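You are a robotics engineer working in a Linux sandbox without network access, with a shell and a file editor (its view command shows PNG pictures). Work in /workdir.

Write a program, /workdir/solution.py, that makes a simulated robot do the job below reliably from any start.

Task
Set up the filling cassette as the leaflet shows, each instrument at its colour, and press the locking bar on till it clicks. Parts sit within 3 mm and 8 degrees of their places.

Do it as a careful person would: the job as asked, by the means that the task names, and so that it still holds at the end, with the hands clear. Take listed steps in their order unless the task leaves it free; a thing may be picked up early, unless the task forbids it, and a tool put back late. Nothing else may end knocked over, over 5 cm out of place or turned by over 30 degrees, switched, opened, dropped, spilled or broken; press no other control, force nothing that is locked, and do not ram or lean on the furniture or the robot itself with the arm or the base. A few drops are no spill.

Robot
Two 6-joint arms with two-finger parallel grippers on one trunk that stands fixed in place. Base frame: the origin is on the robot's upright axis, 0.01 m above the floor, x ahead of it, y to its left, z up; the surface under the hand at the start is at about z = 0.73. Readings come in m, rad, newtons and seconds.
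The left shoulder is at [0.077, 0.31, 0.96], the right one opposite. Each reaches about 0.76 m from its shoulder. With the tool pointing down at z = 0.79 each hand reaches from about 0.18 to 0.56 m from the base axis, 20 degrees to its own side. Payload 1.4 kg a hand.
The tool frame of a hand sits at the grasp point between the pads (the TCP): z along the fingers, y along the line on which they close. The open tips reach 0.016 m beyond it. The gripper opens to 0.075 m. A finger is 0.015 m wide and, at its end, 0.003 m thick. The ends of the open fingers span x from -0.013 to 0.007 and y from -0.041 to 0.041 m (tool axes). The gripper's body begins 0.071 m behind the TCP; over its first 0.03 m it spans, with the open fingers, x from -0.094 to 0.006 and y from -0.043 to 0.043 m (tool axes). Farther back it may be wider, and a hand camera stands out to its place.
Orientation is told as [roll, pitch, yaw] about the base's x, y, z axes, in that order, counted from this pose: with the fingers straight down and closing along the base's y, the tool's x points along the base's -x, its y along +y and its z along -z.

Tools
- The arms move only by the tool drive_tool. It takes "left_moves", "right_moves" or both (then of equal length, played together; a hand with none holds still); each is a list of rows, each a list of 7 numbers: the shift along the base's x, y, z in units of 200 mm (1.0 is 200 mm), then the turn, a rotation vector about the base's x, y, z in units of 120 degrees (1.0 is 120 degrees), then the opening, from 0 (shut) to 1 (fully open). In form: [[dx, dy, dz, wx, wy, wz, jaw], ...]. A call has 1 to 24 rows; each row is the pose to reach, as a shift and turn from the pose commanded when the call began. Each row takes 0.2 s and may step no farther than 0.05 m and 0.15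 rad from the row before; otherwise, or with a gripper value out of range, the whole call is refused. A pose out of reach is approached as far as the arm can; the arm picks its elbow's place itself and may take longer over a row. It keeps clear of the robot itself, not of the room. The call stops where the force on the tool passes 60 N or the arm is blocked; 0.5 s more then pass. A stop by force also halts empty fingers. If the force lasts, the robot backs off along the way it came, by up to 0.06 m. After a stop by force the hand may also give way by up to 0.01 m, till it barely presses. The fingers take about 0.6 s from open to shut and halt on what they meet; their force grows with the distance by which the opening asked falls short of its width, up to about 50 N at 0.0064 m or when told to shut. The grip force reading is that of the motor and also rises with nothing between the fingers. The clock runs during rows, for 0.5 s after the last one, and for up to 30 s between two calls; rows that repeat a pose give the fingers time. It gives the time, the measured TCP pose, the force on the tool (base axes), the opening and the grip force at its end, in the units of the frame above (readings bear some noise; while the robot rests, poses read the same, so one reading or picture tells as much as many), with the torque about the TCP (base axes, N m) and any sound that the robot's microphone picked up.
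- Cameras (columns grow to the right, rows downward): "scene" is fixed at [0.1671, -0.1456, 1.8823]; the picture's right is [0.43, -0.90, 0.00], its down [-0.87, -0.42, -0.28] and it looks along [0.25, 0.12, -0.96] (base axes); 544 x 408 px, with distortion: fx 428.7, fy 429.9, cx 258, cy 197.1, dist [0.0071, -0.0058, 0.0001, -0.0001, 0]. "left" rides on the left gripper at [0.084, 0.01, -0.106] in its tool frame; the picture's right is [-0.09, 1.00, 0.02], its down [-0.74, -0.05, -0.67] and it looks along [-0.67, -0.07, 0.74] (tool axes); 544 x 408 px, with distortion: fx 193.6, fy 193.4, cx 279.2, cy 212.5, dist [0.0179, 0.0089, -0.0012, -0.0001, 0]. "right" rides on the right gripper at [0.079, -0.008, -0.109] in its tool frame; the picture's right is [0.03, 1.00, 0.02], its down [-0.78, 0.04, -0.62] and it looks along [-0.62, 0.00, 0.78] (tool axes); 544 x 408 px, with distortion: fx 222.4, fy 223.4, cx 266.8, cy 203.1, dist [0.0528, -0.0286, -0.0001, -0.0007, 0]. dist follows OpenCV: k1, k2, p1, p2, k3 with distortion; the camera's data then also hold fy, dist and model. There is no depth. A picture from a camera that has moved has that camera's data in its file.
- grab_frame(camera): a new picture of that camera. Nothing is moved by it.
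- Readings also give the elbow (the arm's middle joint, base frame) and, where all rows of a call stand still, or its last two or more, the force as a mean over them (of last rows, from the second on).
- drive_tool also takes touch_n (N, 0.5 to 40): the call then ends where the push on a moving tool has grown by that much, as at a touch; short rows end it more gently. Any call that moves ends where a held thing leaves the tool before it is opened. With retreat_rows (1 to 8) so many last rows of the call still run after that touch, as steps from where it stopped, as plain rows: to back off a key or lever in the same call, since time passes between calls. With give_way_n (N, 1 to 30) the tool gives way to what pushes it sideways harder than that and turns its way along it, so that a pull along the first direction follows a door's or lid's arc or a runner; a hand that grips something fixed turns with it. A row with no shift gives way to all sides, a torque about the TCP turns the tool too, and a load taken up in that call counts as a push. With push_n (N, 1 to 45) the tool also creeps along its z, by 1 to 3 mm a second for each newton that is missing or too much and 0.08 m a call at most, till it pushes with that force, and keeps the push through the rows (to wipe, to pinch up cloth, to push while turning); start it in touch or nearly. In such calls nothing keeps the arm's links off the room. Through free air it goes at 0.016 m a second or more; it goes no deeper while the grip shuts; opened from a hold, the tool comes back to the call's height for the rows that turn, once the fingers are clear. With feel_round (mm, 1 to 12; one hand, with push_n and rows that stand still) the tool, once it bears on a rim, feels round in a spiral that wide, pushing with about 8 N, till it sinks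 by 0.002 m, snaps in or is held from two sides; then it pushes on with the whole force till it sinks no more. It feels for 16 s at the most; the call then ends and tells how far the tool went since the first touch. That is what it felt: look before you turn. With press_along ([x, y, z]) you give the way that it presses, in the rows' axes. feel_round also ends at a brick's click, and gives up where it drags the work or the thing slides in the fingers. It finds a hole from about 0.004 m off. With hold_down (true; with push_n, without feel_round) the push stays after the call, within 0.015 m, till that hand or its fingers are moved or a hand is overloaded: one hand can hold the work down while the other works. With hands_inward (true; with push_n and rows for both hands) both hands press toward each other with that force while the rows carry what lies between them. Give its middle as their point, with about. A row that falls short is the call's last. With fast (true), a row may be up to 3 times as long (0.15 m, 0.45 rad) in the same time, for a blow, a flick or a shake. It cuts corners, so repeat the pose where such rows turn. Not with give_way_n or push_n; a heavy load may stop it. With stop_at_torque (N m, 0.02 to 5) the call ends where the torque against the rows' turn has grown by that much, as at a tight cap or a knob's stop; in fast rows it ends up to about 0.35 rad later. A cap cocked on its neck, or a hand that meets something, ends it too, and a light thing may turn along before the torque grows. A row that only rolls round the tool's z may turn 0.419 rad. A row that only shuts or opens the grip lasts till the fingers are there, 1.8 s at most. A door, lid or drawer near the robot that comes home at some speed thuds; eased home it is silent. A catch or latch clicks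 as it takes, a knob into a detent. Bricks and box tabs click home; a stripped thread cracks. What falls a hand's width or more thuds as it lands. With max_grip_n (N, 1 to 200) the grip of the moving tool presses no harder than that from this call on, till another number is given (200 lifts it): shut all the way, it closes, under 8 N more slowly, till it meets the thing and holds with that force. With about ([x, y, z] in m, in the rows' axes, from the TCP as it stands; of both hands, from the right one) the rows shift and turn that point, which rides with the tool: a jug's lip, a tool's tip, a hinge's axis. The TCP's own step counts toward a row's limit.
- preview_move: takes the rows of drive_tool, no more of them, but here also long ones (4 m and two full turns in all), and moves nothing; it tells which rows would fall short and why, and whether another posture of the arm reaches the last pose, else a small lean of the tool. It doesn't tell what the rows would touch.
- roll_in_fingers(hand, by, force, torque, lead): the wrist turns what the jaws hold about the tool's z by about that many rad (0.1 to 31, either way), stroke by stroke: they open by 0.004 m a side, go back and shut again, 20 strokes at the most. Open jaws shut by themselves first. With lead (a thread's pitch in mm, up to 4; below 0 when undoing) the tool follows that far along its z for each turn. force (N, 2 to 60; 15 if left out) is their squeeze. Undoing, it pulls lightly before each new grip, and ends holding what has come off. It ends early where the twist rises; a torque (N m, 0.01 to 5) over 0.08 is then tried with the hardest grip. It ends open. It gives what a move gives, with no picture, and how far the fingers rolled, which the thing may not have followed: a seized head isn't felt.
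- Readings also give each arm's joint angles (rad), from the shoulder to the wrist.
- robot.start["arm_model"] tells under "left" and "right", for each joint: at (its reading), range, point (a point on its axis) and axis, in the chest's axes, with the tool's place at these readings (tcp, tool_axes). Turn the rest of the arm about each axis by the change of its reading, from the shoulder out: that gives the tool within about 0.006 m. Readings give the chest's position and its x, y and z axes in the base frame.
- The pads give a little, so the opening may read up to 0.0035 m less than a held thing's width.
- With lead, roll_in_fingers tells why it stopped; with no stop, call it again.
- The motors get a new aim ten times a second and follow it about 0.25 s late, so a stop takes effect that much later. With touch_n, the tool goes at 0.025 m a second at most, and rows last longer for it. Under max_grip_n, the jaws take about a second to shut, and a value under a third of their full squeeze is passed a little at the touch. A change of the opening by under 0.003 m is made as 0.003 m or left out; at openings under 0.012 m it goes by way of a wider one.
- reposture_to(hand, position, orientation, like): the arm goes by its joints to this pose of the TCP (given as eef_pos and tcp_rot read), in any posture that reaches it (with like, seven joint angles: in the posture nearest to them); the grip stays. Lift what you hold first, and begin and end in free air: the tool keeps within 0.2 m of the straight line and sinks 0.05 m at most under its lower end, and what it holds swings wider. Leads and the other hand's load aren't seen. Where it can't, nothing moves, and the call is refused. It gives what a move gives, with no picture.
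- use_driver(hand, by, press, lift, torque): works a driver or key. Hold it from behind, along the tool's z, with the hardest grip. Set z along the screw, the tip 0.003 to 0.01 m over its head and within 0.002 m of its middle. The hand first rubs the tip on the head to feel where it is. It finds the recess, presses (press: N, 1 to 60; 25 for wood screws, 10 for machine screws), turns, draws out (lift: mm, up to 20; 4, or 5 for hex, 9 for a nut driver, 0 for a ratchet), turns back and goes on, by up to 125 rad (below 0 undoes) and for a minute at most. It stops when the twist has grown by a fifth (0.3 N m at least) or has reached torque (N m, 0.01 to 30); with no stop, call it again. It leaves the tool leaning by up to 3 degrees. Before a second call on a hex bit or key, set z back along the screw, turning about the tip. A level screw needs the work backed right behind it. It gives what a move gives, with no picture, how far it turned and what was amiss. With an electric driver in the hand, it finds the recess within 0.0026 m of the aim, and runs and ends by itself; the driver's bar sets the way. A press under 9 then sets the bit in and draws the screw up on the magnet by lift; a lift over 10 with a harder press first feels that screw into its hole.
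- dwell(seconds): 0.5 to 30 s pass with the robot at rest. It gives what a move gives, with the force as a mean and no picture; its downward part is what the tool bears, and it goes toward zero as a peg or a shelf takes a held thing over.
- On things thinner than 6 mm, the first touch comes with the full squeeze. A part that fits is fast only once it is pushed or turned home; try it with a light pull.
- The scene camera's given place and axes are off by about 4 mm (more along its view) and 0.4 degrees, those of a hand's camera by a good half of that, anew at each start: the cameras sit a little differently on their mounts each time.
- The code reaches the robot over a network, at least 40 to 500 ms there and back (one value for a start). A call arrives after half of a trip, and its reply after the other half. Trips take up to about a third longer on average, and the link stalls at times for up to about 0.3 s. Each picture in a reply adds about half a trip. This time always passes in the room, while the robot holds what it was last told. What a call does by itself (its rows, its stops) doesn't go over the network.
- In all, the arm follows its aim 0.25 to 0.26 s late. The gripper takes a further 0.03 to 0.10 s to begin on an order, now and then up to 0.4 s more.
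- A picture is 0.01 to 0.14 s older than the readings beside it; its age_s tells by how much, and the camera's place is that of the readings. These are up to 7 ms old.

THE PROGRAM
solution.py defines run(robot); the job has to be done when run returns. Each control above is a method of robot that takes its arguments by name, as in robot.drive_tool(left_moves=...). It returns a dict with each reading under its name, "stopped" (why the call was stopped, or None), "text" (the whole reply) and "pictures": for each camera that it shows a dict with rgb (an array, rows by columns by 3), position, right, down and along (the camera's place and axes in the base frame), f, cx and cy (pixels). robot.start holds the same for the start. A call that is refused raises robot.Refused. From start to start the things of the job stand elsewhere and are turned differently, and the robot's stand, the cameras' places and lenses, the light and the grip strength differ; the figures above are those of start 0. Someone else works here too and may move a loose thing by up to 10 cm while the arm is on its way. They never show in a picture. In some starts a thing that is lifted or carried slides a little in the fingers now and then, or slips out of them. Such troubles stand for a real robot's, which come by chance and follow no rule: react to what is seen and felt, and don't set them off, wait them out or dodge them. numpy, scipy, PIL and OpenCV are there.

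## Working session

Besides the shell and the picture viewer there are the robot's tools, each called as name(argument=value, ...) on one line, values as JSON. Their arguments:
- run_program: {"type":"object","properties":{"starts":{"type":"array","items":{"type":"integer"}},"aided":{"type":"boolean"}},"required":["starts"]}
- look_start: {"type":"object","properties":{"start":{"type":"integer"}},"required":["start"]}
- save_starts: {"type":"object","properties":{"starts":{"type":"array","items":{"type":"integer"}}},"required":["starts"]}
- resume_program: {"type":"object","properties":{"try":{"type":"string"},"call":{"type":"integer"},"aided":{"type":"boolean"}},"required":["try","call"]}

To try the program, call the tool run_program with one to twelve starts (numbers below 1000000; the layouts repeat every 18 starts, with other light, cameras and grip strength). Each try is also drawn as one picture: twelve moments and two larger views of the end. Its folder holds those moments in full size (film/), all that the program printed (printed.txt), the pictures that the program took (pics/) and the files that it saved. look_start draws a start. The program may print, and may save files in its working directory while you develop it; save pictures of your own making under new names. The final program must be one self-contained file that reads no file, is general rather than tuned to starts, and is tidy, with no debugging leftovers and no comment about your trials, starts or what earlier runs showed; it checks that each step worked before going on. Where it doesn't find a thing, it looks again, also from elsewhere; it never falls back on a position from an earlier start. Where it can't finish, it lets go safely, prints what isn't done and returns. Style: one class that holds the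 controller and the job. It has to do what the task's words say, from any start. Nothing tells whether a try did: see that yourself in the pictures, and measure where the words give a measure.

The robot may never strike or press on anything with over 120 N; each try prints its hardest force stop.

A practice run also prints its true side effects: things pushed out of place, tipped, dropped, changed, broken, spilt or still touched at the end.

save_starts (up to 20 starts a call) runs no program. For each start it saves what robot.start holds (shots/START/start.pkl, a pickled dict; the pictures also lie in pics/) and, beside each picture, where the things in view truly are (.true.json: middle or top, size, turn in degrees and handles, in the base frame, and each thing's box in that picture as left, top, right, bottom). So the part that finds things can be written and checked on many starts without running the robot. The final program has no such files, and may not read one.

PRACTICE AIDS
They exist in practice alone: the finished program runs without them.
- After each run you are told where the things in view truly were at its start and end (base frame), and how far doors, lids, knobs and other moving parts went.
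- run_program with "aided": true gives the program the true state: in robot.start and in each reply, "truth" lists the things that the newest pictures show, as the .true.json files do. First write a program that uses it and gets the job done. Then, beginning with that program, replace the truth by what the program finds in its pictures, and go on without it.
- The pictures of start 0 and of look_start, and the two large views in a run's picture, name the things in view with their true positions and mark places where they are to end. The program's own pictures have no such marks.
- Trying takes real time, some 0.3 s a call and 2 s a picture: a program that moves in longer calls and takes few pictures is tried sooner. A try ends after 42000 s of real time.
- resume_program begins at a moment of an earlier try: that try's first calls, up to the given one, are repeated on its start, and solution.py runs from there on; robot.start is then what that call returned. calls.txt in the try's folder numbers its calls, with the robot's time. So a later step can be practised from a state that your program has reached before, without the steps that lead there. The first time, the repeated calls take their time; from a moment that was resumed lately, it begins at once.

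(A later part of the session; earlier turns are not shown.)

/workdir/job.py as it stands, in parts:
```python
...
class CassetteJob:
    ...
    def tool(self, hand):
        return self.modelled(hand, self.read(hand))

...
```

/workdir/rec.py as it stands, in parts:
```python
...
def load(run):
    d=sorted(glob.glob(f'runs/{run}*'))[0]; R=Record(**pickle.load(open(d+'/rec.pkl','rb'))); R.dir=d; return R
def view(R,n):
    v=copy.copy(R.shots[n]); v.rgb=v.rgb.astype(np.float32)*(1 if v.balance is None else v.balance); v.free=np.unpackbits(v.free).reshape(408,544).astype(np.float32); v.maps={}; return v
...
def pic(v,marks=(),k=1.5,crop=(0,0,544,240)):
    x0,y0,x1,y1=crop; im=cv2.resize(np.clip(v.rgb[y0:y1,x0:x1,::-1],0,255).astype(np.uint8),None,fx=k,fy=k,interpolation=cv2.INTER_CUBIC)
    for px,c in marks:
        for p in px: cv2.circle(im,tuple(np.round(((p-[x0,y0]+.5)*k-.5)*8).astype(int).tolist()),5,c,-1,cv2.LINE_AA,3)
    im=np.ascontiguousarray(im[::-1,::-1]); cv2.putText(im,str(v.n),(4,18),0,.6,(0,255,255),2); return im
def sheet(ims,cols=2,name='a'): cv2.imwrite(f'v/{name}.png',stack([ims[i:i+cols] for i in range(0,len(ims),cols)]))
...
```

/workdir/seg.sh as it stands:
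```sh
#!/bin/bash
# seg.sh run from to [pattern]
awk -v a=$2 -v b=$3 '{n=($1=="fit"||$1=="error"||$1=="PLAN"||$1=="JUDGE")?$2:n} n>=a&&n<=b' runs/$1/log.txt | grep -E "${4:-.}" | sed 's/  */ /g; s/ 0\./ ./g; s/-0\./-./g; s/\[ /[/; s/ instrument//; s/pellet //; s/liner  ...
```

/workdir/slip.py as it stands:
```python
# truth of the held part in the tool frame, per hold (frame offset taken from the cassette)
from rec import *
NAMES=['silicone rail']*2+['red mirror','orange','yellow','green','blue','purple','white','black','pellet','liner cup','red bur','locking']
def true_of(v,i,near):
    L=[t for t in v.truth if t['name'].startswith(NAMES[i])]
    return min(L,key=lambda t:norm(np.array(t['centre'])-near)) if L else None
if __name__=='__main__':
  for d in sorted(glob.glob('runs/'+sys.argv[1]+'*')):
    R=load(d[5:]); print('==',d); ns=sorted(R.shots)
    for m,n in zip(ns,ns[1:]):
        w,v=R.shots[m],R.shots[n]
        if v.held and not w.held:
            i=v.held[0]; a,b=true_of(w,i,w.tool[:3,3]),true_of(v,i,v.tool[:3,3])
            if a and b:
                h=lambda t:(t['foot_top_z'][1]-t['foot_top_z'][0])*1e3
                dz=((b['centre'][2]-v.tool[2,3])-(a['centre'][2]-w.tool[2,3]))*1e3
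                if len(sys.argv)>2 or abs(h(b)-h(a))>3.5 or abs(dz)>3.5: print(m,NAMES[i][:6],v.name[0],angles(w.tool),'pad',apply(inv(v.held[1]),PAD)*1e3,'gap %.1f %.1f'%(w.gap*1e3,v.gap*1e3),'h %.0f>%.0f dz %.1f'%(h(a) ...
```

run_program(starts=[41,38,42,44,45,48], aided=true)

```text
start 41: the program ran to its end; ended at 1174 s after 705 calls; force stops 0; side effects: none; picture: runs/030_start41/film.png
truly, at the start (base frame, m): filling cassette middle [0.414, 0.006, 0.761], turned -87.0 degrees; silicone rail middle [0.347, -0.31, 0.759], turned 95.0 degrees; silicone rail middle [0.394, -0.318, 0.759], turned -80.0 degrees; red mirror middle [0.45, 0.264, 0.765], turned -89.0 degrees; orange explorer middle [0.448, 0.354, 0.765], turned -89.0 degrees; yellow pocket probe middle [0.452, 0.204, 0.765], turned -89.0 degrees; green excavator middle [0.447, 0.413, 0.765], turned -89.0 degrees; blue plugger middle [0.451, 0.234, 0.765], turned -89.0 degrees; purple burnisher middle [0.449, 0.324, 0.765], turned -89.0 degrees; white liner applicator middle [0.448, 0.383, 0.765], turned -89.0 degrees; black composite paddle middle [0.45, 0.293, 0.765], turned -89.0 degrees; red bur stand middle [0.513, -0.244, 0.769], turned -58.0 degrees; liner cup middle [0.516, -0.322, 0.763], turned 93.0 degrees; pellet holder middle [0.534, -0.367, 0.767], turned 61.0 degrees; locking bar middle [0.465, -0.305, 0.757], turned 92.0 degrees; cream fittings tray middle [0.445, -0.309, 0.748], turned -84.0 degrees
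truly, at the end (base frame, m): filling cassette middle [0.414, 0.006, 0.761], turned -87.0 degrees; silicone rail middle [0.371, 0.029, 0.759], turned 93.0 degrees; silicone rail middle [0.454, 0.034, 0.759], turned -87.0 degrees; red mirror middle [0.406, 0.125, 0.764], turned -88.0 degrees; orange explorer middle [0.409, 0.099, 0.764], turned -87.0 degrees; yellow pocket probe middle [0.411, 0.072, 0.764], turned -87.0 degrees; green excavator middle [0.412, 0.044, 0.764], turned -87.0 degrees; blue plugger middle [0.413, 0.018, 0.764], turned -87.0 degrees; purple burnisher middle [0.414, -0.009, 0.764], turned -87.0 degrees; white liner applicator middle [0.417, -0.036, 0.764], turned -87.0 degrees; black composite paddle middle [0.416, -0.062, 0.764], turned -87.0 degrees; red bur stand middle [0.492, -0.116, 0.771], turned -87.0 degrees; liner cup middle [0.416, -0.115, 0.764], turned -85.0 degrees; pellet holder middle [0.357, -0.117, 0.767], turned 154.0 degrees; locking bar middle [0.462, -0.305, 0.757], turned 93.0 degrees; cream fittings tray middle [0.445, -0.309, 0.748], turned -84.0 degrees
Stopped: no grip brings the bur stand to its place. Not done: bur stand, locking bar.
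real 1384 s, 705 calls, 221 pictures, not seated: ['bur stand', 'locking bar']

start 38: the program ran to its end; ended at 1028 s after 504 calls; force stops 0; side effects: none; picture: runs/030_start38/film.png
truly, at the start (base frame, m): filling cassette middle [0.469, 0.002, 0.753], turned -81.0 degrees; silicone rail middle [0.466, -0.325, 0.752], turned 108.0 degrees; silicone rail middle [0.507, -0.329, 0.752], turned 116.0 degrees; red mirror middle [0.457, 0.268, 0.756], turned -103.0 degrees; orange explorer middle [0.475, 0.347, 0.756], turned -103.0 degrees; yellow pocket probe middle [0.446, 0.216, 0.756], turned -103.0 degrees; green excavator middle [0.487, 0.399, 0.756], turned -103.0 degrees; blue plugger middle [0.469, 0.32, 0.756], turned -103.0 degrees; purple burnisher middle [0.452, 0.242, 0.756], turned -103.0 degrees; white liner applicator middle [0.481, 0.372, 0.756], turned -103.0 degrees; black composite paddle middle [0.463, 0.293, 0.756], turned -103.0 degrees; red bur stand middle [0.563, -0.217, 0.761], turned -148.0 degrees; liner cup middle [0.566, -0.284, 0.756], turned 128.0 degrees; pellet holder middle [0.605, -0.368, 0.759], turned -99.0 degrees; locking bar middle [0.535, -0.305, 0.752], turned 111.0 degrees; cream fittings tray middle [0.52, -0.311, 0.742], turned -69.0 degrees
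truly, at the end (base frame, m): filling cassette middle [0.469, 0.002, 0.753], turned -81.0 degrees; silicone rail middle [0.428, 0.018, 0.752], turned 100.0 degrees; silicone rail middle [0.502, 0.031, 0.752], turned 99.0 degrees; red mirror middle [0.451, 0.108, 0.756], turned -80.0 degrees; orange explorer middle [0.455, 0.084, 0.756], turned -80.0 degrees; yellow pocket probe middle [0.46, 0.06, 0.756], turned -80.0 degrees; green excavator middle [0.465, 0.036, 0.756], turned 100.0 degrees; blue plugger middle [0.466, 0.013, 0.756], turned -80.0 degrees; purple burnisher middle [0.471, -0.011, 0.756], turned -80.0 degrees; white liner applicator middle [0.475, -0.035, 0.756], turned -80.0 degrees; black composite paddle middle [0.48, -0.059, 0.756], turned 100.0 degrees; red bur stand middle [0.541, -0.069, 0.756], turned 101.0 degrees; liner cup middle [0.484, -0.105, 0.755], turned 179.0 degrees; pellet holder middle [0.431, -0.114, 0.759], turned -23.0 degrees; locking bar middle [0.535, -0.305, 0.752], turned 111.0 degrees; grey drying tray middle [0.466, 0.307, 0.749], turned -103.0 degrees
Stopped: no grip brings the bur stand to its place. Not done: bur stand, locking bar.
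real 1144 s, 504 calls, 165 pictures, not seated: ['bur stand', 'locking bar']

start 42: the program ran to its end; ended at 572 s after 307 calls; force stops 0; side effects: none; picture: runs/030_start42/film.png
truly, at the start (base frame, m): filling cassette middle [0.527, -0.026, 0.761], turned -83.0 degrees; silicone rail middle [0.463, -0.393, 0.759], turned 100.0 degrees; silicone rail middle [0.494, -0.381, 0.759], turned 98.0 degrees; red mirror middle [0.5, 0.244, 0.764], turned -92.0 degrees; orange explorer middle [0.504, 0.335, 0.764], turned -92.0 degrees; yellow pocket probe middle [0.498, 0.184, 0.764], turned -92.0 degrees; green excavator middle [0.506, 0.395, 0.764], turned -92.0 degrees; blue plugger middle [0.503, 0.305, 0.764], turned -92.0 degrees; purple burnisher middle [0.505, 0.364, 0.764], turned 88.0 degrees; white liner applicator middle [0.499, 0.214, 0.764], turned 88.0 degrees; black composite paddle middle [0.501, 0.274, 0.764], turned -92.0 degrees; red bur stand middle [0.582, -0.289, 0.768], turned 151.0 degrees; liner cup middle [0.591, -0.36, 0.763], turned -59.0 degrees; pellet holder middle [0.616, -0.434, 0.767], turned 88.0 degrees; locking bar middle [0.54, -0.352, 0.759], turned 103.0 degrees; cream fittings tray middle [0.525, -0.366, 0.748], turned -73.0 degrees
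truly, at the end (base frame, m): filling cassette middle [0.527, -0.026, 0.761], turned -83.0 degrees; silicone rail middle [0.566, 0.004, 0.759], turned 97.0 degrees; silicone rail middle [0.484, -0.006, 0.759], turned 97.0 degrees; red mirror middle [0.513, 0.094, 0.764], turned 97.0 degrees; orange explorer middle [0.517, 0.066, 0.764], turned -83.0 degrees; yellow pocket probe middle [0.52, 0.04, 0.764], turned -83.0 degrees; green excavator middle [0.523, 0.013, 0.764], turned -83.0 degrees; blue plugger middle [0.526, -0.014, 0.764], turned -83.0 degrees; purple burnisher middle [0.526, 0.033, 0.774], turned 101.0 degrees; white liner applicator middle [0.499, 0.214, 0.764], turned 88.0 degrees; black composite paddle middle [0.501, 0.274, 0.764], turned -92.0 degrees; red bur stand middle [0.582, -0.289, 0.768], turned 151.0 degrees; liner cup middle [0.591, -0.36, 0.763], turned -59.0 degrees; pellet holder middle [0.616, -0.434, 0.767], turned 88.0 degrees; locking bar middle [0.54, -0.352, 0.759], turned 103.0 degrees; cream fittings tray middle [0.525, -0.366, 0.748], turned -73.0 degrees
Stopped: no grip brings the purple instrument to its place. Not done: purple instrument, white instrument, black instrument, pellet holder, liner cup, bur stand, locking bar.
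real 675 s, 307 calls, 108 pictures, not seated: ['purple instrument', 'white instrument', 'black instrument', 'pellet holder', 'liner cup', 'bur stand', 'locking bar']

start 44: the program ran to its end; ended at 577 s after 320 calls; force stops 0; side effects: none; picture: runs/030_start44/film.png
truly, at the start (base frame, m): filling cassette middle [0.441, -0.083, 0.749], turned -84.0 degrees; silicone rail middle [0.374, -0.419, 0.747], turned -94.0 degrees; silicone rail middle [0.437, -0.398, 0.747], turned 82.0 degrees; red mirror middle [0.397, 0.192, 0.753], turned -79.0 degrees; orange explorer middle [0.38, 0.281, 0.753], turned -79.0 degrees; yellow pocket probe middle [0.41, 0.131, 0.753], turned -79.0 degrees; green excavator middle [0.368, 0.342, 0.753], turned -79.0 degrees; blue plugger middle [0.386, 0.251, 0.753], turned -79.0 degrees; purple burnisher middle [0.404, 0.162, 0.753], turned -79.0 degrees; white liner applicator middle [0.374, 0.311, 0.753], turned -79.0 degrees; black composite paddle middle [0.392, 0.221, 0.753], turned -79.0 degrees; red bur stand middle [0.53, -0.35, 0.757], turned 116.0 degrees; liner cup middle [0.519, -0.409, 0.751], turned -52.0 degrees; pellet holder middle [0.531, -0.476, 0.755], turned -56.0 degrees; locking bar middle [0.471, -0.411, 0.747], turned 84.0 degrees; grey drying tray middle [0.389, 0.236, 0.744], turned -79.0 degrees
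truly, at the end (base frame, m): filling cassette middle [0.441, -0.083, 0.749], turned -84.0 degrees; silicone rail middle [0.372, -0.421, 0.747], turned 86.0 degrees; silicone rail middle [0.437, -0.398, 0.747], turned 82.0 degrees; red mirror middle [0.397, 0.192, 0.753], turned -79.0 degrees; orange explorer middle [0.38, 0.281, 0.753], turned -79.0 degrees; yellow pocket probe middle [0.41, 0.131, 0.753], turned -79.0 degrees; green excavator middle [0.368, 0.342, 0.753], turned -79.0 degrees; blue plugger middle [0.386, 0.251, 0.753], turned -79.0 degrees; purple burnisher middle [0.404, 0.162, 0.753], turned -79.0 degrees; white liner applicator middle [0.374, 0.311, 0.753], turned -79.0 degrees; black composite paddle middle [0.392, 0.221, 0.753], turned -79.0 degrees; red bur stand middle [0.53, -0.35, 0.757], turned 116.0 degrees; liner cup middle [0.519, -0.409, 0.751], turned -52.0 degrees; pellet holder middle [0.531, -0.476, 0.755], turned -56.0 degrees; locking bar middle [0.471, -0.411, 0.747], turned 84.0 degrees; cream fittings tray middle [0.454, -0.409, 0.736], turned -96.0 degrees
Stopped: the fingers met something on their way down. Not done: rail, rail, red instrument, orange instrument, yellow instrument, green instrument, blue instrument, purple instrument, white instrument, black instrument, pellet holder, liner cup, bur stand, locking bar.
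real 731 s, 320 calls, 101 pictures, not seated: ['rail', 'rail', 'red instrument', 'orange instrument', 'yellow instrument', 'green instrument', 'blue instrument', 'purple instrument', 'white instrument', 'black instrument', 'pellet holder', 'liner cup', 'bur stand', 'locking bar']

start 45: the program ran to its end; ended at 1508 s after 764 calls; force stops 0; side effects: none; picture: runs/030_start45/film.png
truly, at the start (base frame, m): filling cassette middle [0.494, -0.132, 0.753], turned -95.0 degrees; silicone rail middle [0.435, -0.427, 0.752], turned 90.0 degrees; silicone rail middle [0.49, -0.421, 0.752], turned 87.0 degrees; red mirror middle [0.498, 0.126, 0.756], turned -87.0 degrees; orange explorer middle [0.492, 0.266, 0.756], turned -87.0 degrees; yellow pocket probe middle [0.502, 0.07, 0.756], turned -87.0 degrees; green excavator middle [0.495, 0.21, 0.756], turned -87.0 degrees; blue plugger middle [0.496, 0.182, 0.756], turned -87.0 degrees; purple burnisher middle [0.5, 0.098, 0.756], turned -87.0 degrees; white liner applicator middle [0.493, 0.237, 0.756], turned -87.0 degrees; black composite paddle middle [0.498, 0.153, 0.756], turned -87.0 degrees; red bur stand middle [0.594, -0.361, 0.761], turned 99.0 degrees; liner cup middle [0.596, -0.449, 0.756], turned 13.0 degrees; pellet holder middle [0.57, -0.399, 0.759], turned 164.0 degrees; locking bar middle [0.523, -0.413, 0.752], turned -95.0 degrees; grey drying tray middle [0.497, 0.167, 0.749], turned -87.0 degrees
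truly, at the end (base frame, m): filling cassette middle [0.494, -0.132, 0.753], turned -95.0 degrees; silicone rail middle [0.535, -0.112, 0.752], turned 85.0 degrees; silicone rail middle [0.457, -0.105, 0.752], turned 85.0 degrees; red mirror middle [0.502, -0.02, 0.756], turned -95.0 degrees; orange explorer middle [0.501, -0.046, 0.756], turned -95.0 degrees; yellow pocket probe middle [0.497, -0.071, 0.756], turned -95.0 degrees; green excavator middle [0.496, -0.096, 0.756], turned -95.0 degrees; blue plugger middle [0.493, -0.121, 0.756], turned -95.0 degrees; purple burnisher middle [0.491, -0.146, 0.756], turned -95.0 degrees; white liner applicator middle [0.489, -0.171, 0.756], turned -95.0 degrees; black composite paddle middle [0.488, -0.196, 0.756], turned 85.0 degrees; red bur stand middle [0.536, -0.25, 0.76], turned 85.0 degrees; liner cup middle [0.48, -0.244, 0.755], turned 174.0 degrees; pellet holder middle [0.426, -0.239, 0.759], turned -112.0 degrees; locking bar middle [0.496, -0.109, 0.772], turned -95.0 degrees; cream fittings tray middle [0.517, -0.422, 0.742], turned -93.0 degrees
The cassette is set up, and the locking bar has clicked.
real 1689 s, 764 calls, 236 pictures, not seated: []

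start 48: the program ran to its end; ended at 1492 s after 780 calls; force stops 0; side effects: none; picture: runs/030_start48/film.png
truly, at the start (base frame, m): filling cassette middle [0.524, -0.045, 0.758], turned 11.0 degrees; silicone rail middle [0.473, -0.393, 0.757], turned -81.0 degrees; silicone rail middle [0.524, -0.37, 0.757], turned 84.0 degrees; red mirror middle [0.511, 0.163, 0.761], turned -95.0 degrees; orange explorer middle [0.518, 0.244, 0.761], turned -95.0 degrees; yellow pocket probe middle [0.507, 0.11, 0.761], turned -95.0 degrees; green excavator middle [0.522, 0.296, 0.761], turned -95.0 degrees; blue plugger middle [0.516, 0.217, 0.761], turned -95.0 degrees; purple burnisher middle [0.509, 0.137, 0.761], turned -95.0 degrees; white liner applicator middle [0.52, 0.27, 0.761], turned -95.0 degrees; black composite paddle middle [0.514, 0.19, 0.761], turned -95.0 degrees; red bur stand middle [0.613, -0.296, 0.765], turned -54.0 degrees; liner cup middle [0.62, -0.412, 0.761], turned -109.0 degrees; pellet holder middle [0.593, -0.477, 0.764], turned -145.0 degrees; locking bar middle [0.56, -0.371, 0.757], turned 87.0 degrees; cream fittings tray middle [0.546, -0.383, 0.747], turned -93.0 degrees
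truly, at the end (base frame, m): filling cassette middle [0.531, -0.067, 0.758], turned 11.0 degrees; silicone rail middle [0.516, -0.108, 0.756], turned -170.0 degrees; silicone rail middle [0.502, -0.035, 0.756], turned -170.0 degrees; red mirror middle [0.426, -0.088, 0.761], turned 10.0 degrees; orange explorer middle [0.449, -0.082, 0.761], turned -169.0 degrees; yellow pocket probe middle [0.474, -0.078, 0.761], turned 10.0 degrees; green excavator middle [0.497, -0.074, 0.761], turned -170.0 degrees; blue plugger middle [0.52, -0.069, 0.761], turned -169.0 degrees; purple burnisher middle [0.544, -0.064, 0.761], turned -169.0 degrees; white liner applicator middle [0.568, -0.061, 0.761], turned 11.0 degrees; black composite paddle middle [0.592, -0.057, 0.761], turned 10.0 degrees; red bur stand middle [0.628, 0.002, 0.765], turned 11.0 degrees; liner cup middle [0.638, -0.05, 0.76], turned -55.0 degrees; pellet holder middle [0.647, -0.102, 0.763], turned -73.0 degrees; locking bar middle [0.509, -0.071, 0.775], turned -169.0 degrees; cream fittings tray middle [0.546, -0.383, 0.747], turned -93.0 degrees
The cassette is set up, and the locking bar has clicked.
real 1609 s, 780 calls, 232 pictures, not seated: []
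```

```bash
cd /workdir && for s in 41 38 42 44; do echo == $s; grep -v "^ *fit\|cassette \[\|error\|clear\|  gap\|down \|confirm\|search" runs/030_start$s/log.txt | cut -c1-150 | tail -24; done
```

```text
== 41
   at grasp [-0.9 -0.1 -0.9  1.1  2.5 -0.4]
DROP 662 bur stand
SETBACK 662 dropped for a test
  found 664 bur stand [ 466.2 -194.1  750.6] [0.  0.2 1. ]
PLAN 664 bur stand right yaw 11 pitch 15 roll 11 > yaw 92 pitch 15 roll 0 cost 0.3 [ 0.   0.  17.7] 
   at grasp [-0.3 -0.3  0.3  2.3  2.5 -2.7]
  STOPPED 676 stopped in row 14 (right hand): the held thing left the tool; the commanded pose is now the measured one
SETBACK 676 stopped in row 14 (right hand): the held thing left the tool; the commanded pose is now the measured one
  found 684 bur stand [ 465.8 -120.9  767.3] [-0.9 -0.5 -0. ]
  found 686 bur stand [ 466.7 -121.6  767.4] [-0.9 -0.5 -0. ]
SETBACK 686 no grip brings the bur stand to its place
  found 688 bur stand [ 466.4 -120.5  769. ] [-0.9 -0.4  0. ]
  found 690 bur stand [ 465.8 -120.3  769.7] [-0.9 -0.5  0. ]
SETBACK 690 no grip brings the bur stand to its place
  found 692 bur stand [ 467.8 -122.7  768.4] [-0.9 -0.4  0. ]
  found 694 bur stand [ 468.  -121.5  766.5] [-0.9 -0.4  0. ]
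SETBACK 694 no grip brings the bur stand to its place
  found 696 bur stand [ 467.  -120.4  768.3] [-0.9 -0.5  0. ]
  found 698 bur stand [ 466.2 -119.7  768.8] [-0.9 -0.5  0. ]
SETBACK 698 no grip brings the bur stand to its place
  found 700 bur stand [ 467.9 -123.1  768.6] [-0.9 -0.4  0. ]
  found 702 bur stand [ 467.8 -121.9  767.2] [-0.9 -0.5  0.1]
SETBACK 702 no grip brings the bur stand to its place
GIVEUP 702 bur stand no grip brings the bur stand to its place
== 38
  JUDGE 463 liner cup True [ 0.1 -0.5 -0. ] 0.72
PLAN 463 bur stand right yaw 29 pitch 15 roll 0 > yaw 97 pitch 15 roll 0 cost 0.5 [-0. -0. 17.] 
   at grasp [-0.4 -0.1 -0.8  0.2 -4.6 -1.9]
DROP 477 bur stand
SETBACK 477 dropped for a test
  found 479 bur stand [ 545.7 -107.3  761.5] [-0.9 -0.  -0.4]
  found 481 bur stand [ 545.1 -109.6  764.6] [-0.9 -0.  -0.4]
SETBACK 481 no grip brings the bur stand to its place
  found 483 bur stand [ 544.8 -107.9  763.3] [-0.9  0.  -0.4]
  found 485 bur stand [ 544.8 -109.3  762.1] [-0.9  0.  -0.4]
SETBACK 485 no grip brings the bur stand to its place
  found 487 bur stand [ 545.4 -107.4  762.5] [-0.9 -0.  -0.4]
  found 489 bur stand [ 545.1 -109.1  764.2] [-0.9 -0.  -0.4]
SETBACK 489 no grip brings the bur stand to its place
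  found 491 bur stand [ 545.5 -108.   762.7] [-0.9  0.  -0.4]
  found 493 bur stand [ 544.2 -109.1  761.5] [-0.9  0.  -0.4]
SETBACK 493 no grip brings the bur stand to its place
  found 495 bur stand [ 544.8 -107.3  763. ] [-0.9  0.  -0.4]
  found 497 bur stand [ 544.9 -109.   764.1] [-0.9 -0.  -0.4]
SETBACK 497 no grip brings the bur stand to its place
  found 499 bur stand [ 545.6 -108.1  762.6] [-0.9  0.  -0.4]
  found 501 bur stand [ 544.5 -109.2  762. ] [-0.9  0.  -0.4]
SETBACK 501 no grip brings the bur stand to its place
GIVEUP 501 bur stand no grip brings the bur stand to its place
== 42
  JUDGE 268 blue instrument True [-0.8  0.8 -0. ] 0.47
PLAN 268 purple instrument left yaw -3 pitch 25 roll -11 > yaw 6 pitch 25 roll -11 cost 1.5 [ 0.  -0.2  0.8] 
   at grasp [ 0.2 -0.3  1.4  4.3 -4.4 -0. ]
DROP 280 purple instrument
SETBACK 280 dropped for a test
  found 282 purple instrument [517.4  28.3 778.3] [0. 0. 1.]
  found 284 purple instrument [522.   28.5 772.5] [0. 0. 1.]
SETBACK 284 no grip brings the purple instrument to its place
  found 286 purple instrument [522.5  28.1 770.6] [0. 0. 1.]
  found 288 purple instrument [523.2  28.8 771.2] [0. 0. 1.]
SETBACK 288 no grip brings the purple instrument to its place
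  found 290 purple instrument [519.   29.7 776. ] [0. 0. 1.]
  found 292 purple instrument [523.3  29.  772. ] [0. 0. 1.]
SETBACK 292 no grip brings the purple instrument to its place
  found 294 purple instrument [523.   28.1 770.8] [0. 0. 1.]
  found 296 purple instrument [522.2  28.7 772.2] [0. 0. 1.]
SETBACK 296 no grip brings the purple instrument to its place
  found 298 purple instrument [520.2  28.9 775.1] [0. 0. 1.]
  found 300 purple instrument [522.9  28.7 772.9] [0. 0. 1.]
SETBACK 300 no grip brings the purple instrument to its place
  found 302 purple instrument [518.3  30.2 777.1] [0. 0. 1.]
  found 304 purple instrument [523.2  28.9 772.1] [0. 0. 1.]
SETBACK 304 no grip brings the purple instrument to its place
GIVEUP 304 purple instrument no grip brings the purple instrument to its place
== 44
PLAN 115 rail right yaw 3 pitch 5 roll 0 > yaw 5 pitch 5 roll 0 cost 0.2 [ 0.  -0.  17.6] 
  JUDGE 117 rail False [-0.4  1.7 -0. ] 0.26
PLAN 117 rail right yaw 93 pitch 10 roll -0 > yaw 5 pitch 10 roll -0 cost 4.6 [ 0.   4.9 10.3] [ 434.7 -134.9  761.4]
   at grasp [ 0.4  0.3  0.2 -1.4  0.1 -0.1]
PLAN 139 rail right yaw 95 pitch 30 roll -0 > yaw -85 pitch -28 roll -0 cost 5.9 [ 0.   4.8 20.2] [ 434.2 -144.   759.4]
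   at grasp [ 0.3 -0.5  0.2 -1.3  1.  -0.2]
PLAN 163 rail right yaw 95 pitch -20 roll 0 > yaw 6 pitch 11 roll -0 cost 0.9 [ 0.   2.2 18.4] 
PLAN 166 rail right yaw 6 pitch 10 roll -0 > yaw -95 pitch 10 roll -0 cost 20.5 [ 0.  -0.  10.9] [ 355.1 -425.8  754.6]
PLAN 168 rail right yaw 5 pitch 15 roll -0 > yaw 95 pitch 15 roll -0 cost 20.6 [ 0.   0.  10.5] [446.7 -61.2 755.4]
   at grasp [ 0.3 -0.3 -0.  -0.2 -1.   1.9]
PLAN 190 rail right yaw 95 pitch 5 roll -0 > yaw 95 pitch 5 roll -0 cost 20.6 [ 0.   0.  11.5] [406.5 -63.6 756.6]
   at grasp [ 0.2  0.5  0.1  2.   1.3 -3.6]
PLAN 209 rail right yaw 95 pitch 0 roll -0 > yaw 85 pitch -1 roll -0 cost 21.1 [-0.  0. 12.] [ 355.1 -425.8  754.6]
   at grasp [ 0.5  0.6  0.6  0.4 -1.4  1.3]
PLAN 229 rail right yaw -95 pitch 10 roll -0 > yaw 95 pitch 9 roll -0 cost 20.6 [-0.   0.  10.9] [407.  -63.4 756.7]
PLAN 232 rail right yaw -95 pitch 10 roll 0 > yaw 95 pitch 10 roll 0 cost 20.6 [ 0.  -0.  10.9] [407.  -63.4 756.7]
   at grasp [-0.3 -0.2  0.1 -3.6 -0.2  1.2]
PLAN 253 rail right yaw 95 pitch 0 roll -0 > yaw -95 pitch 0 roll -0 cost 20.6 [-0.  0. 12.] [ 355.1 -425.8  754.6]
   at grasp [-0.3  0.  -1.7 -0.2  0.1  3.3]
PLAN 274 rail right yaw -95 pitch 5 roll -0 > yaw 95 pitch 5 roll -0 cost 20.6 [ 0.   0.  11.5] [447.2 -60.  756.6]
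   at grasp [ 0.4  0.2  1.8 -0.3 -1.6  2.9]
PLAN 296 rail right yaw 95 pitch 5 roll -0 > yaw -95 pitch 5 roll -0 cost 20.6 [ 0.   0.  11.5] [ 353.2 -427.8  749.6]
   at grasp [-0.1 -0.8 -0.6 -0.7  0.8 -1.8]
GIVEUP 317 rail the fingers met something on their way down
```

```bash
cd /workdir && grep -v "^ *fit\|cassette \[\|error\|clear\|  gap\|down \|confirm\|search" runs/030_start44/log.txt | cut -c1-150 | head -24; grep SETBACK runs/030_start44/log.txt; cat > q7.py <<'E'
from slip import *
ims=[]
for s,ns in ((41,(686,690)),(38,(481,483)),(42,(284,286)),(44,(117,166))):
    R=load('030_start%d'%s); ims+=[pic(view(R,min(R.shots,key=lambda m:abs(m-n))),k=1.5,crop=(0,20,544,220)) for n in ns]
sheet(ims)
E
OMP_NUM_THREADS=1 python3 q7.py
```

```text
  found 36 rail [ 355.1 -425.2  734.3] [-0.  0.  1.]
  found 36 rail [ 418.7 -404.7  733.8] [-0. -0.  1.]
  found 36 liner cup [ 500.4 -417.2  732.5] [-0. -0.  1.]
  found 36 bur stand [ 512.4 -358.4  733.2] [-0.  0.  1.]
  found 36 locking bar [ 452.7 -418.7  732.8] [ 0. -0.  1.]
  found 36 pellet holder [ 508.8 -484.   734.8] [-0. -0.  1.]
    mirror 0.0
  found 39 orange instrument [375.6 280.8 748.1] [0. 0. 1.]
  found 39 yellow instrument [404.6 126.4 742.3] [0. 0. 1.]
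  found 39 green instrument [364.4 342.5 749.1] [0. 0. 1.]
  found 39 blue instrument [381.9 250.5 744. ] [0. 0. 1.]
  found 39 purple instrument [398.3 159.  744.1] [0. 0. 1.]
  found 39 white instrument [369.9 311.  749.4] [0. 0. 1.]
  found 39 black instrument [385.9 219.6 749.5] [0. 0. 1.]
    mirror 0.05765147
  found 41 red instrument [398.5 186.5 739.5] [0. 0. 1.]
PLAN 41 rail right yaw -5 pitch 5 roll -0 > yaw 5 pitch 5 roll 0 cost 0.1 [ 0.   0.  17.6] 
   at grasp [-0.   0.3 -0.3  1.1  4.4 -1.2]
DROP 54 rail
SETBACK 54 dropped for a test
  found 58 rail [462.1 -58.4 741.9] [0.  0.9 0.5]
  found 60 rail [463.  -59.4 741.3] [0.  0.9 0.5]
PLAN 60 rail right yaw 5 pitch 5 roll 0 > yaw -5 pitch 32 roll 0 cost 5.2 [ 0.   2.4 21.6] [ 355.1 -425.8  737.3]
  JUDGE 62 rail False [0.2 1.5 0. ] 0.31
SETBACK 54 dropped for a test
SETBACK 77 the fingers met something on their way down
```

View /workdir/v/a.png

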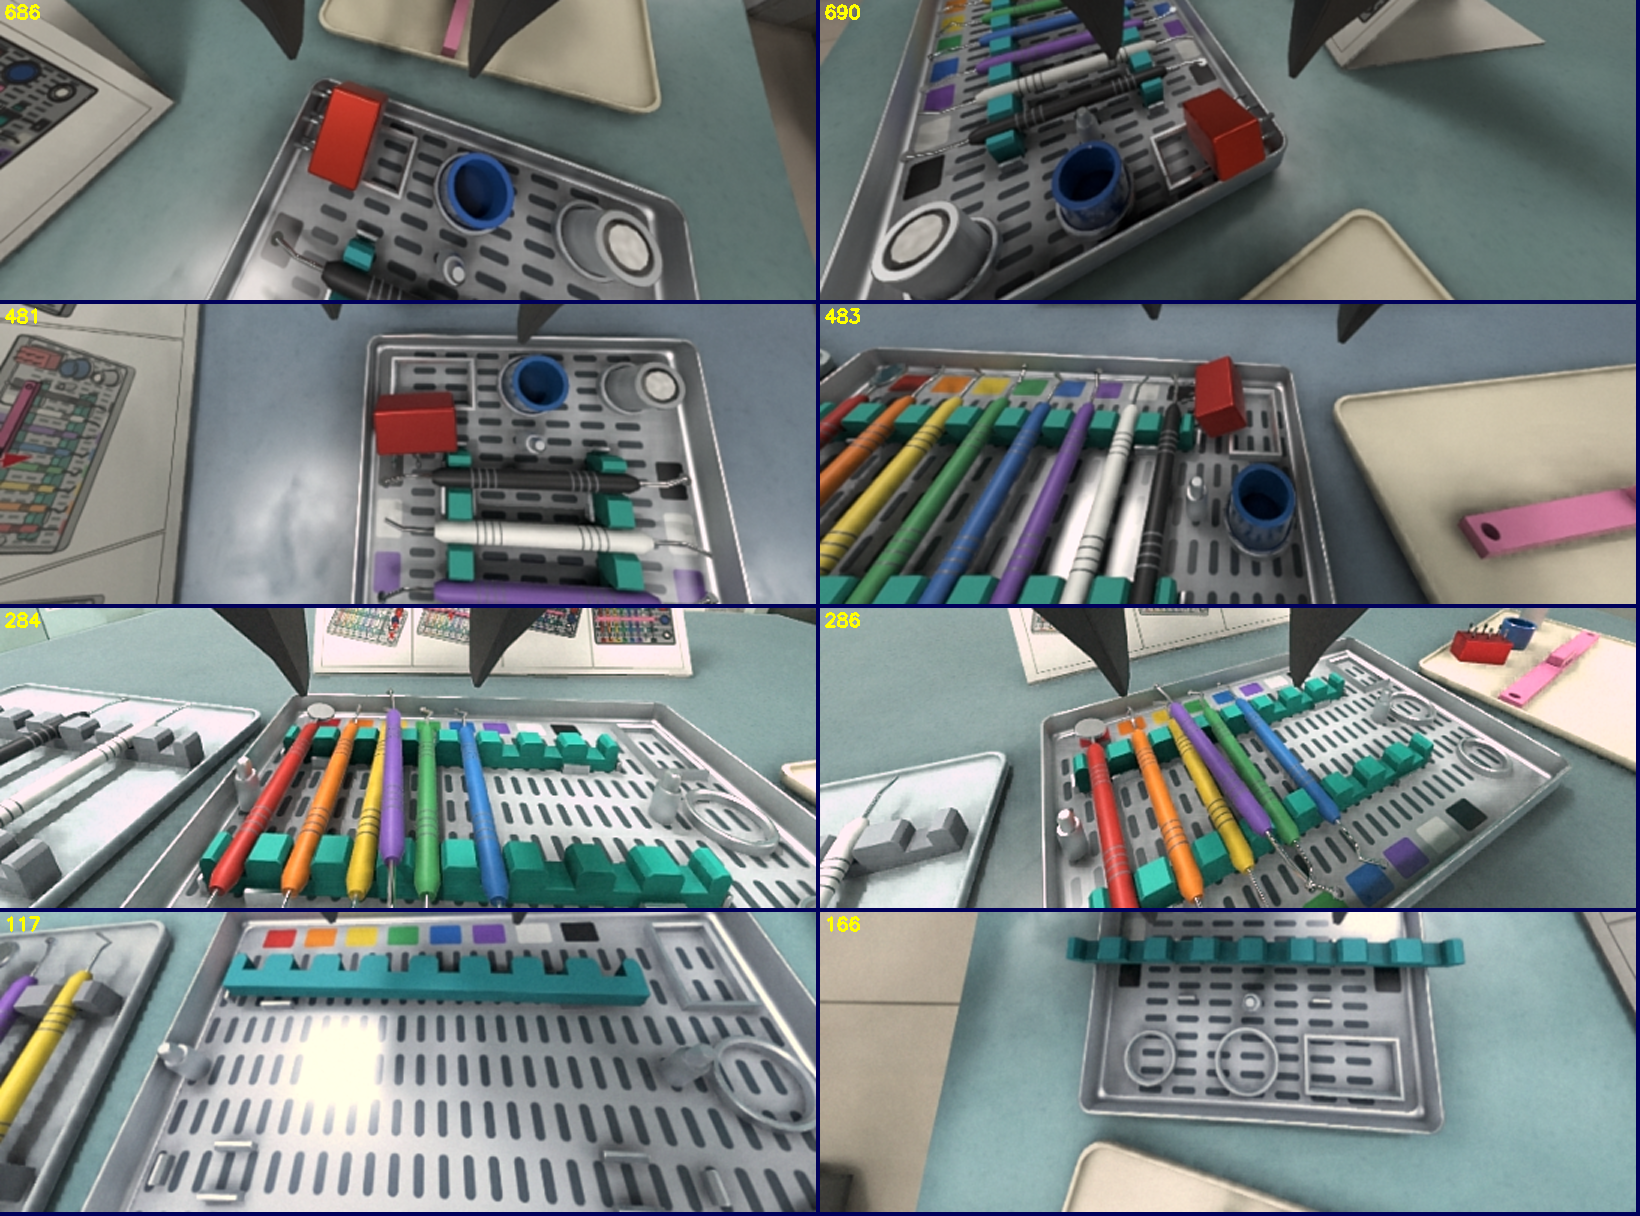

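```bash
cd /workdir && ./seg.sh 030_start44 160 232 | grep -v "cassette\|clear" | cut -c1-130 | head -90; cat > q8.py <<'E'
from slip import *
R=load('030_start44')
for n in sorted(R.shots):
    v=R.shots[n]
    if n>55 and not v.held and v.name!='scene':
        t=true_of(v,0,v.tool[:3,3]); T=v.parts[0][0]
        print(n,t and (np.array(t['centre'])*1e3,round((t['foot_top_z'][1]-t['foot_top_z'][0])*1e3)),None if T is None else T[2,:3],end=' | ')
E
OMP_NUM_THREADS=1 python3 q8.py
```

```text
 fit 160 rail [-. -.1 .1 6.5 1.1 .1] sh .87 e .63 t .60 f .93 
 fit 160 rail [-. -.1 . 9.1 1.3 . ] sh .87 e .63 t .60 f .93 
 fit 160 rail [-. -.1 . 8.2 1.2 . ] sh .87 e .63 t .60 f .93 
 error 160 [-.9 1.3 .3 1.5 -.4 -.5]
 down 1.4 .9 [-2.6, -.4, .6]
PLAN 163 rail right yaw 95 pitch -20 roll 0 > yaw 6 pitch 11 roll -0 cost .9 [. 2.2 18.4] 
 fit 166 rail [.7 -4.5 -4.4 .5 .1 1.8] sh .98 e .25 t .29 f .66 NO
 fit 166 rail [.7 -4.7 -4.3 .8 -.1 1.1] sh .98 e .24 t .27 f .67 NO
 fit 166 rail [1.1 -6.2 -3.2 -214.5 -13.4 5.5] sh .97 e .25 t .24 f .65 
 fit 166 rail [-3.6 -1.2 1.6 1.8 -.9 . ] sh .97 e .30 t .40 f .88 
 fit 166 rail [-4.5 -.3 -2.4 12.3 -98.6 -17.2] sh .96 e .32 t .46 f .90 
 fit 166 rail [-3.5 -3.3 -.5 -.5 1.1 2.4] sh .94 e .24 t .13 f .72 NO
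 fit 166 rail [-4.9 1.5 -12.5 57.2 285.1 12.5] sh .99 e .29 t .14 f .73 
 fit 166 rail [-6. 2.3 5. -2.5 -1.8 -6. ] sh .96 e .29 t .24 f .71 
 fit 166 rail [-6.2 4.7 -10.8 -35.2 190.2 29.4] sh .96 e .26 t .17 f .74 
 fit 166 rail [-3.7 -.8 -1.2 -.4 -.3 -5.5] sh .96 e .36 t .46 f .90 
 fit 166 rail [-7. -4. 17.7 26.1 96.7 3. ] sh 1.00 e .38 t .52 f .87 
PLAN 166 rail right yaw 6 pitch 10 roll -0 > yaw -95 pitch 10 roll -0 cost 20.5 [. -. 10.9] [ 355.1 -425.8 754.6]
 fit 168 rail [-10.3 -2.9 15.5 -.2 -. -3.8] sh .80 e .65 t .52 f .91 
PLAN 168 rail right yaw 5 pitch 15 roll -0 > yaw 95 pitch 15 roll -0 cost 20.6 [. . 10.5] [446.7 -61.2 755.4]
 fit 170 rail [2.9 -. -.9 .5 1.2 2. ] sh .90 e .52 t .60 f .90 
 fit 170 rail [2.9 -. -.9 .4 1.4 2.1] sh .90 e .52 t .60 f .90 
 fit 170 rail [3.2 -.1 -3.9 15.5 -23.7 1.3] sh .90 e .51 t .60 f .92 
 fit 170 rail [31. -.1 9.2 -4.3 4.1 88.8] sh .89 e .37 t .45 f .93 
 fit 170 rail [28.6 -1.2 20.2 -3.7 -1. 91.5] sh .86 e .65 t .60 f .90 
 fit 170 rail [1.5 -1.9 -4.4 .3 2.3 -13.7] sh .96 e .35 t .17 f .75 
 fit 170 rail [2.8 2.6 -6.6 64.7 -188.5 -14.9] sh .98 e .33 t .19 f .75 
 fit 170 rail [.6 2.1 -4.4 2. -2.3 -14.3] sh .95 e .32 t .19 f .75 
 fit 170 rail [-18.5 1.4 -12.9 176.2 60.9 -16.1] sh .84 e .26 t .18 f .78 
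 fit 170 rail [29.4 -.3 5.2 .3 -1.6 93.4] sh .86 e .44 t .54 f .93 
 fit 170 rail [25.1 -1.2 11.5 13.8 -65.3 89.2] sh .85 e .50 t .59 f .92 
 fit 173 rail [.1 -.9 1.8 .2 1.7 -.9] sh .72 e .47 t .55 f .89 
 fit 173 rail [.4 -.9 1.9 -.4 3.6 -1.1] sh .73 e .48 t .56 f .88 
 fit 173 rail [1.1 -.9 -1.5 25. -22. .3] sh .73 e .46 t .55 f .92 
 at grasp [.3 -.3 -. -.2 -1. 1.9]
 gap -1.0 21.5
 fit 178 rail [-.2 -.4 2.2 2.7 11.4 .1] sh .56 e .49 t .40 f .83 
 fit 178 rail [-. -.1 .3 3.2 -.2 -.7] sh .56 e .49 t .41 f .83 
 fit 181 rail [. .2 . 3.6 18.8 -.9] sh .56 e .52 t .51 f .86 
 fit 181 rail [-.3 1.1 -.8 4.3 16.3 -.8] sh .55 e .52 t .53 f .87 
 fit 181 rail [-.5 3.5 -1.1 8.2 15.8 -2.1] sh .55 e .52 t .52 f .86 
 error 181 [-1.8 -.5 -22.8 24.5 -5.2 9.9]
 fit 185 rail [. -. -. 6. 20.1 -. ] sh .56 e .55 t .51 f .86 
 fit 185 rail [-.5 2.6 -1.2 19.1 9.7 -3.2] sh .58 e .54 t .51 f .87 
 fit 185 rail [-.5 3.6 -.6 11.7 16.8 -1.1] sh .62 e .49 t .50 f .87 
 error 185 [-.6 -.4 -11.2 -.2 2.4 -.8]
 fit 187 rail [. .5 -.1 3.8 17.2 -2.2] sh .55 e .43 t .49 f .86 
 fit 187 rail [-.5 4.8 -.6 5.5 13.9 -2.6] sh .62 e .44 t .48 f .86 
 fit 187 rail [-.5 5. -.6 20. 11.3 -4.7] sh .62 e .43 t .47 f .86 
 error 187 [-.1 -.8 -1.6 -6.1 1.2 1.2]
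 down .9 1.7 [0.5, .1, 1.2]
PLAN 190 rail right yaw 95 pitch 5 roll -0 > yaw 95 pitch 5 roll -0 cost 20.6 [. . 11.5] [406.5 -63.6 756.6]
 fit 192 rail [-1.1 4.6 -8.3 .3 3. 3.6] sh 1.00 e .58 t .59 f .91 
 fit 192 rail [-1.1 4.6 -8.3 .3 3. 3.7] sh 1.00 e .58 t .59 f .90 
 fit 192 rail [-.8 4.8 -6.9 -17.8 31.9 4.5] sh 1.00 e .64 t .54 f .91 
 fit 192 rail [-1. 1.5 -5.2 -3.5 1.8 -7.5] sh 1.00 e .46 t .43 f .90 
 fit 192 rail [-1.5 1.5 1. -75.5 64.1 -4.8] sh 1.00 e .48 t .43 f .90 
 fit 192 rail [4.1 -.2 -4.7 -2.9 -.4 -6.7] sh 1.00 e .33 t .21 f .67 
 fit 192 rail [-1.6 -17. -11.1 -113.1 72.4 -10.5] sh .93 e .25 t .19 f .59 NO
 fit 192 rail [-3.2 -3.2 -3.2 -.5 .6 -8.9] sh 1.00 e .30 t .19 f .66 
 fit 192 rail [2.8 -75. 6. 143.8 -148.9 -22.5] sh .54 e .32 t .19 f .64 
 fit 192 rail [-.5 -.2 -5.3 -.5 2.9 -7.7] sh 1.00 e .58 t .59 f .90 
 fit 192 rail [-1.6 10.3 -9.1 -45.3 21.2 -6.3] sh 1.00 e .64 t .55 f .92 
 fit 195 rail [-.1 .4 -2.6 -2.2 1. .6] sh .75 e .50 t .62 f .89 
 fit 195 rail [.3 -1.7 -1.5 -.7 .9 -.9] sh .74 e .54 t .63 f .89 
 fit 195 rail [.6 -.5 .6 -31.9 35.8 3.8] sh .74 e .50 t .61 f .89 
 at grasp [.2 .5 .1 2. 1.3 -3.6]
 gap -1.0 21.1
 fit 199 rail [-.1 -.5 -3.1 19.1 3.5 -5.9] sh .54 e .47 t .53 f .86 
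 fit 199 rail [-. . -.1 2. 1.2 -.1] sh .54 e .45 t .52 f .86 
 fit 202 rail [.2 .2 -.1 -5.6 11.3 3.4] sh .54 e .50 t .54 f .87 
 fit 202 rail [.1 .3 .1 -28.6 10.4 5.5] sh .54 e .53 t .57 f .86 
 fit 202 rail [.1 -.8 -5.7 73.6 23.2 -.4] sh .56 e .47 t .51 f .91 
 error 202 [.6 -1.8 -25.8 14. 9.1 -7.8]
 fit 204 rail [.1 .5 .2 -13.7 8.7 3.6] sh .54 e .54 t .56 f .86 
 fit 204 rail [. 1.5 .4 -27.9 13. 4.9] sh .56 e .61 t .58 f .86 
 fit 204 rail [-1.4 17.9 .6 -28.6 13.4 3.8] sh .57 e .60 t .55 f .88 
 error 204 [-.1 1. -11.1 -1.2 -9.2 1. ]
 fit 206 rail [.2 .4 -. -5.3 13.2 3.6] sh .55 e .56 t .57 f .87 
 fit 206 rail [.1 1.4 .3 -20.6 13. 4.9] sh .55 e .58 t .57 f .87 
 fit 206 rail [-1.2 17.6 1.3 -7.5 13.1 2. ] sh .57 e .61 t .56 f .88 
 error 206 [-.1 .8 .8 .1 8.6 2.3]
 down 1.0 1.5 [4.1, 2.5, 1.4]
PLAN 209 rail right yaw 95 pitch 0 roll -0 > yaw 85 pitch -1 roll -0 cost 21.1 [-. . 12.] [355.1 -425.8 754.6]
 fit 211 rail [. -1.2 -. .5 -. 2.1] sh .98 e .53 t .67 f .88 
 fit 211 rail [. -1.2 -. .7 -.2 1.9] sh .98 e .54 t .67 f .89 
 fit 211 rail [-.1 -1.5 -1. 12.7 -5.6 1.1] sh .98 e .54 t .67 f .89 
 fit 211 rail [1.6 -25.1 -1.5 9. 8.9 -14.7] sh .86 e .47 t .36 f .89 
 fit 211 rail [-1.6 1.4 -6.7 -39.6 28.4 -9.4] sh 1.00 e .42 t .35 f .92 
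 fit 211 rail [-3.1 -.2 . -4. .2 -6.7] sh .99 e .39 t .19 f .56 
58 (array([482., -53., 748.]), 22) None | 60 (array([482., -53., 748.]), 22) [0.  0.9 0.5] | 62 (array([482., -53., 748.]), 22) [0.  0.9 0.5] | 64 (array([482., -53., 748.]), 22) [-0. -0.  1.] | 67 (array([482., -53., 748.]), 22) [-0. -0.  1.] | 79 (array([482., -53., 748.]), 22) None | 81 (array([482., -53., 748.]), 22) [0.  0.9 0.4] | 83 (array([482., -53., 748.]), 22) [-0.   0.8  0.5] | 85 (array([482., -53., 748.]), 22) [-0. -0.  1.] | 88 (array([482., -53., 748.]), 22) [-0. -0.  1.] | 96 (array([482., -53., 748.]), 22) [-0. -0.  1.] | 115 (array([482., -54., 751.]), 13) [0. 0. 1.] | 117 (array([482., -54., 751.]), 13) [-0. -0.  1.] | 119 (array([482., -54., 751.]), 13) [0. 1. 0.] | 122 (array([482., -54., 751.]), 13) [ 0.  1. -0.] | 127 (array([482., -54., 751.]), 13) [ 0.  1. -0.] | 141 (array([ 447., -139.,  762.]), 13) [0. 1. 0.] | 144 (array([ 447., -139.,  762.]), 13) [-0.  1. -0.] | 148 (array([ 448., -139.,  762.]), 13) [-0.  1. -0.] | 166 (array([ 448., -144.,  767.]), 21) [0.  0.5 0.9] | 168 (array([ 448., -144.,  767.]), 21) [ 0.  0. -1.] | 170 (array([ 448., -144.,  767.]), 21) [ 0.  0. -1.] | 173 (array([ 448., -144.,  767.]), 21) [-0. -0. -1.] | 178 (array([ 448., -144.,  767.]), 21) [-0. -0. -1.] | 192 (array([457., -59., 748.]), 21) [ 0.  0. -1.] | 195 (array([457., -59., 748.]), 21) [ 0. -0. -1.] | 199 (array([459., -59., 748.]), 21) [-0. -0. -1.] | 211 (array([419., -61., 748.]), 21) [ 0.  0. -1.] | 214 (array([419., -61., 748.]), 21) [ 0.  0. -1.] | 219 (array([419., -61., 748.]), 21) [-0. -0. -1.] | 232 (array([ 373., -420.,  747.]), 21) [-0. -0. -1.] | 234 (array([ 373., -420.,  747.]), 21) [ 0.  0. -1.] | 237 (array([ 373., -420.,  747.]), 21) [ 0.  0. -1.] | 241 (array([ 372., -420.,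  747.]), 21) [ 0.1  0.  -1. ] | 255 (array([419., -69., 748.]), 21) [ 0. -0. -1.] | 258 (array([419., -69., 748.]), 21) [ 0. -0. -1.] | 263 (array([419., -69., 748.]), 21) [ 0.  0. -1.] | 276 (array([ 373., -416.,  747.]), 21) [ 0. -0. -1.] | 279 (array([ 373., -416.,  747.]), 21) [ 0.  0. -1.] | 285 (array([ 369., -416.,  747.]), 21) [-0.  0. -1.] | 298 (array([459., -65., 748.]), 21) [ 0. -0. -1.] | 301 (array([459., -65., 748.]), 21) [ 0.  0. -1.] | 306 (array([460., -65., 748.]), 21) [ 0. -0. -1.] | 
```

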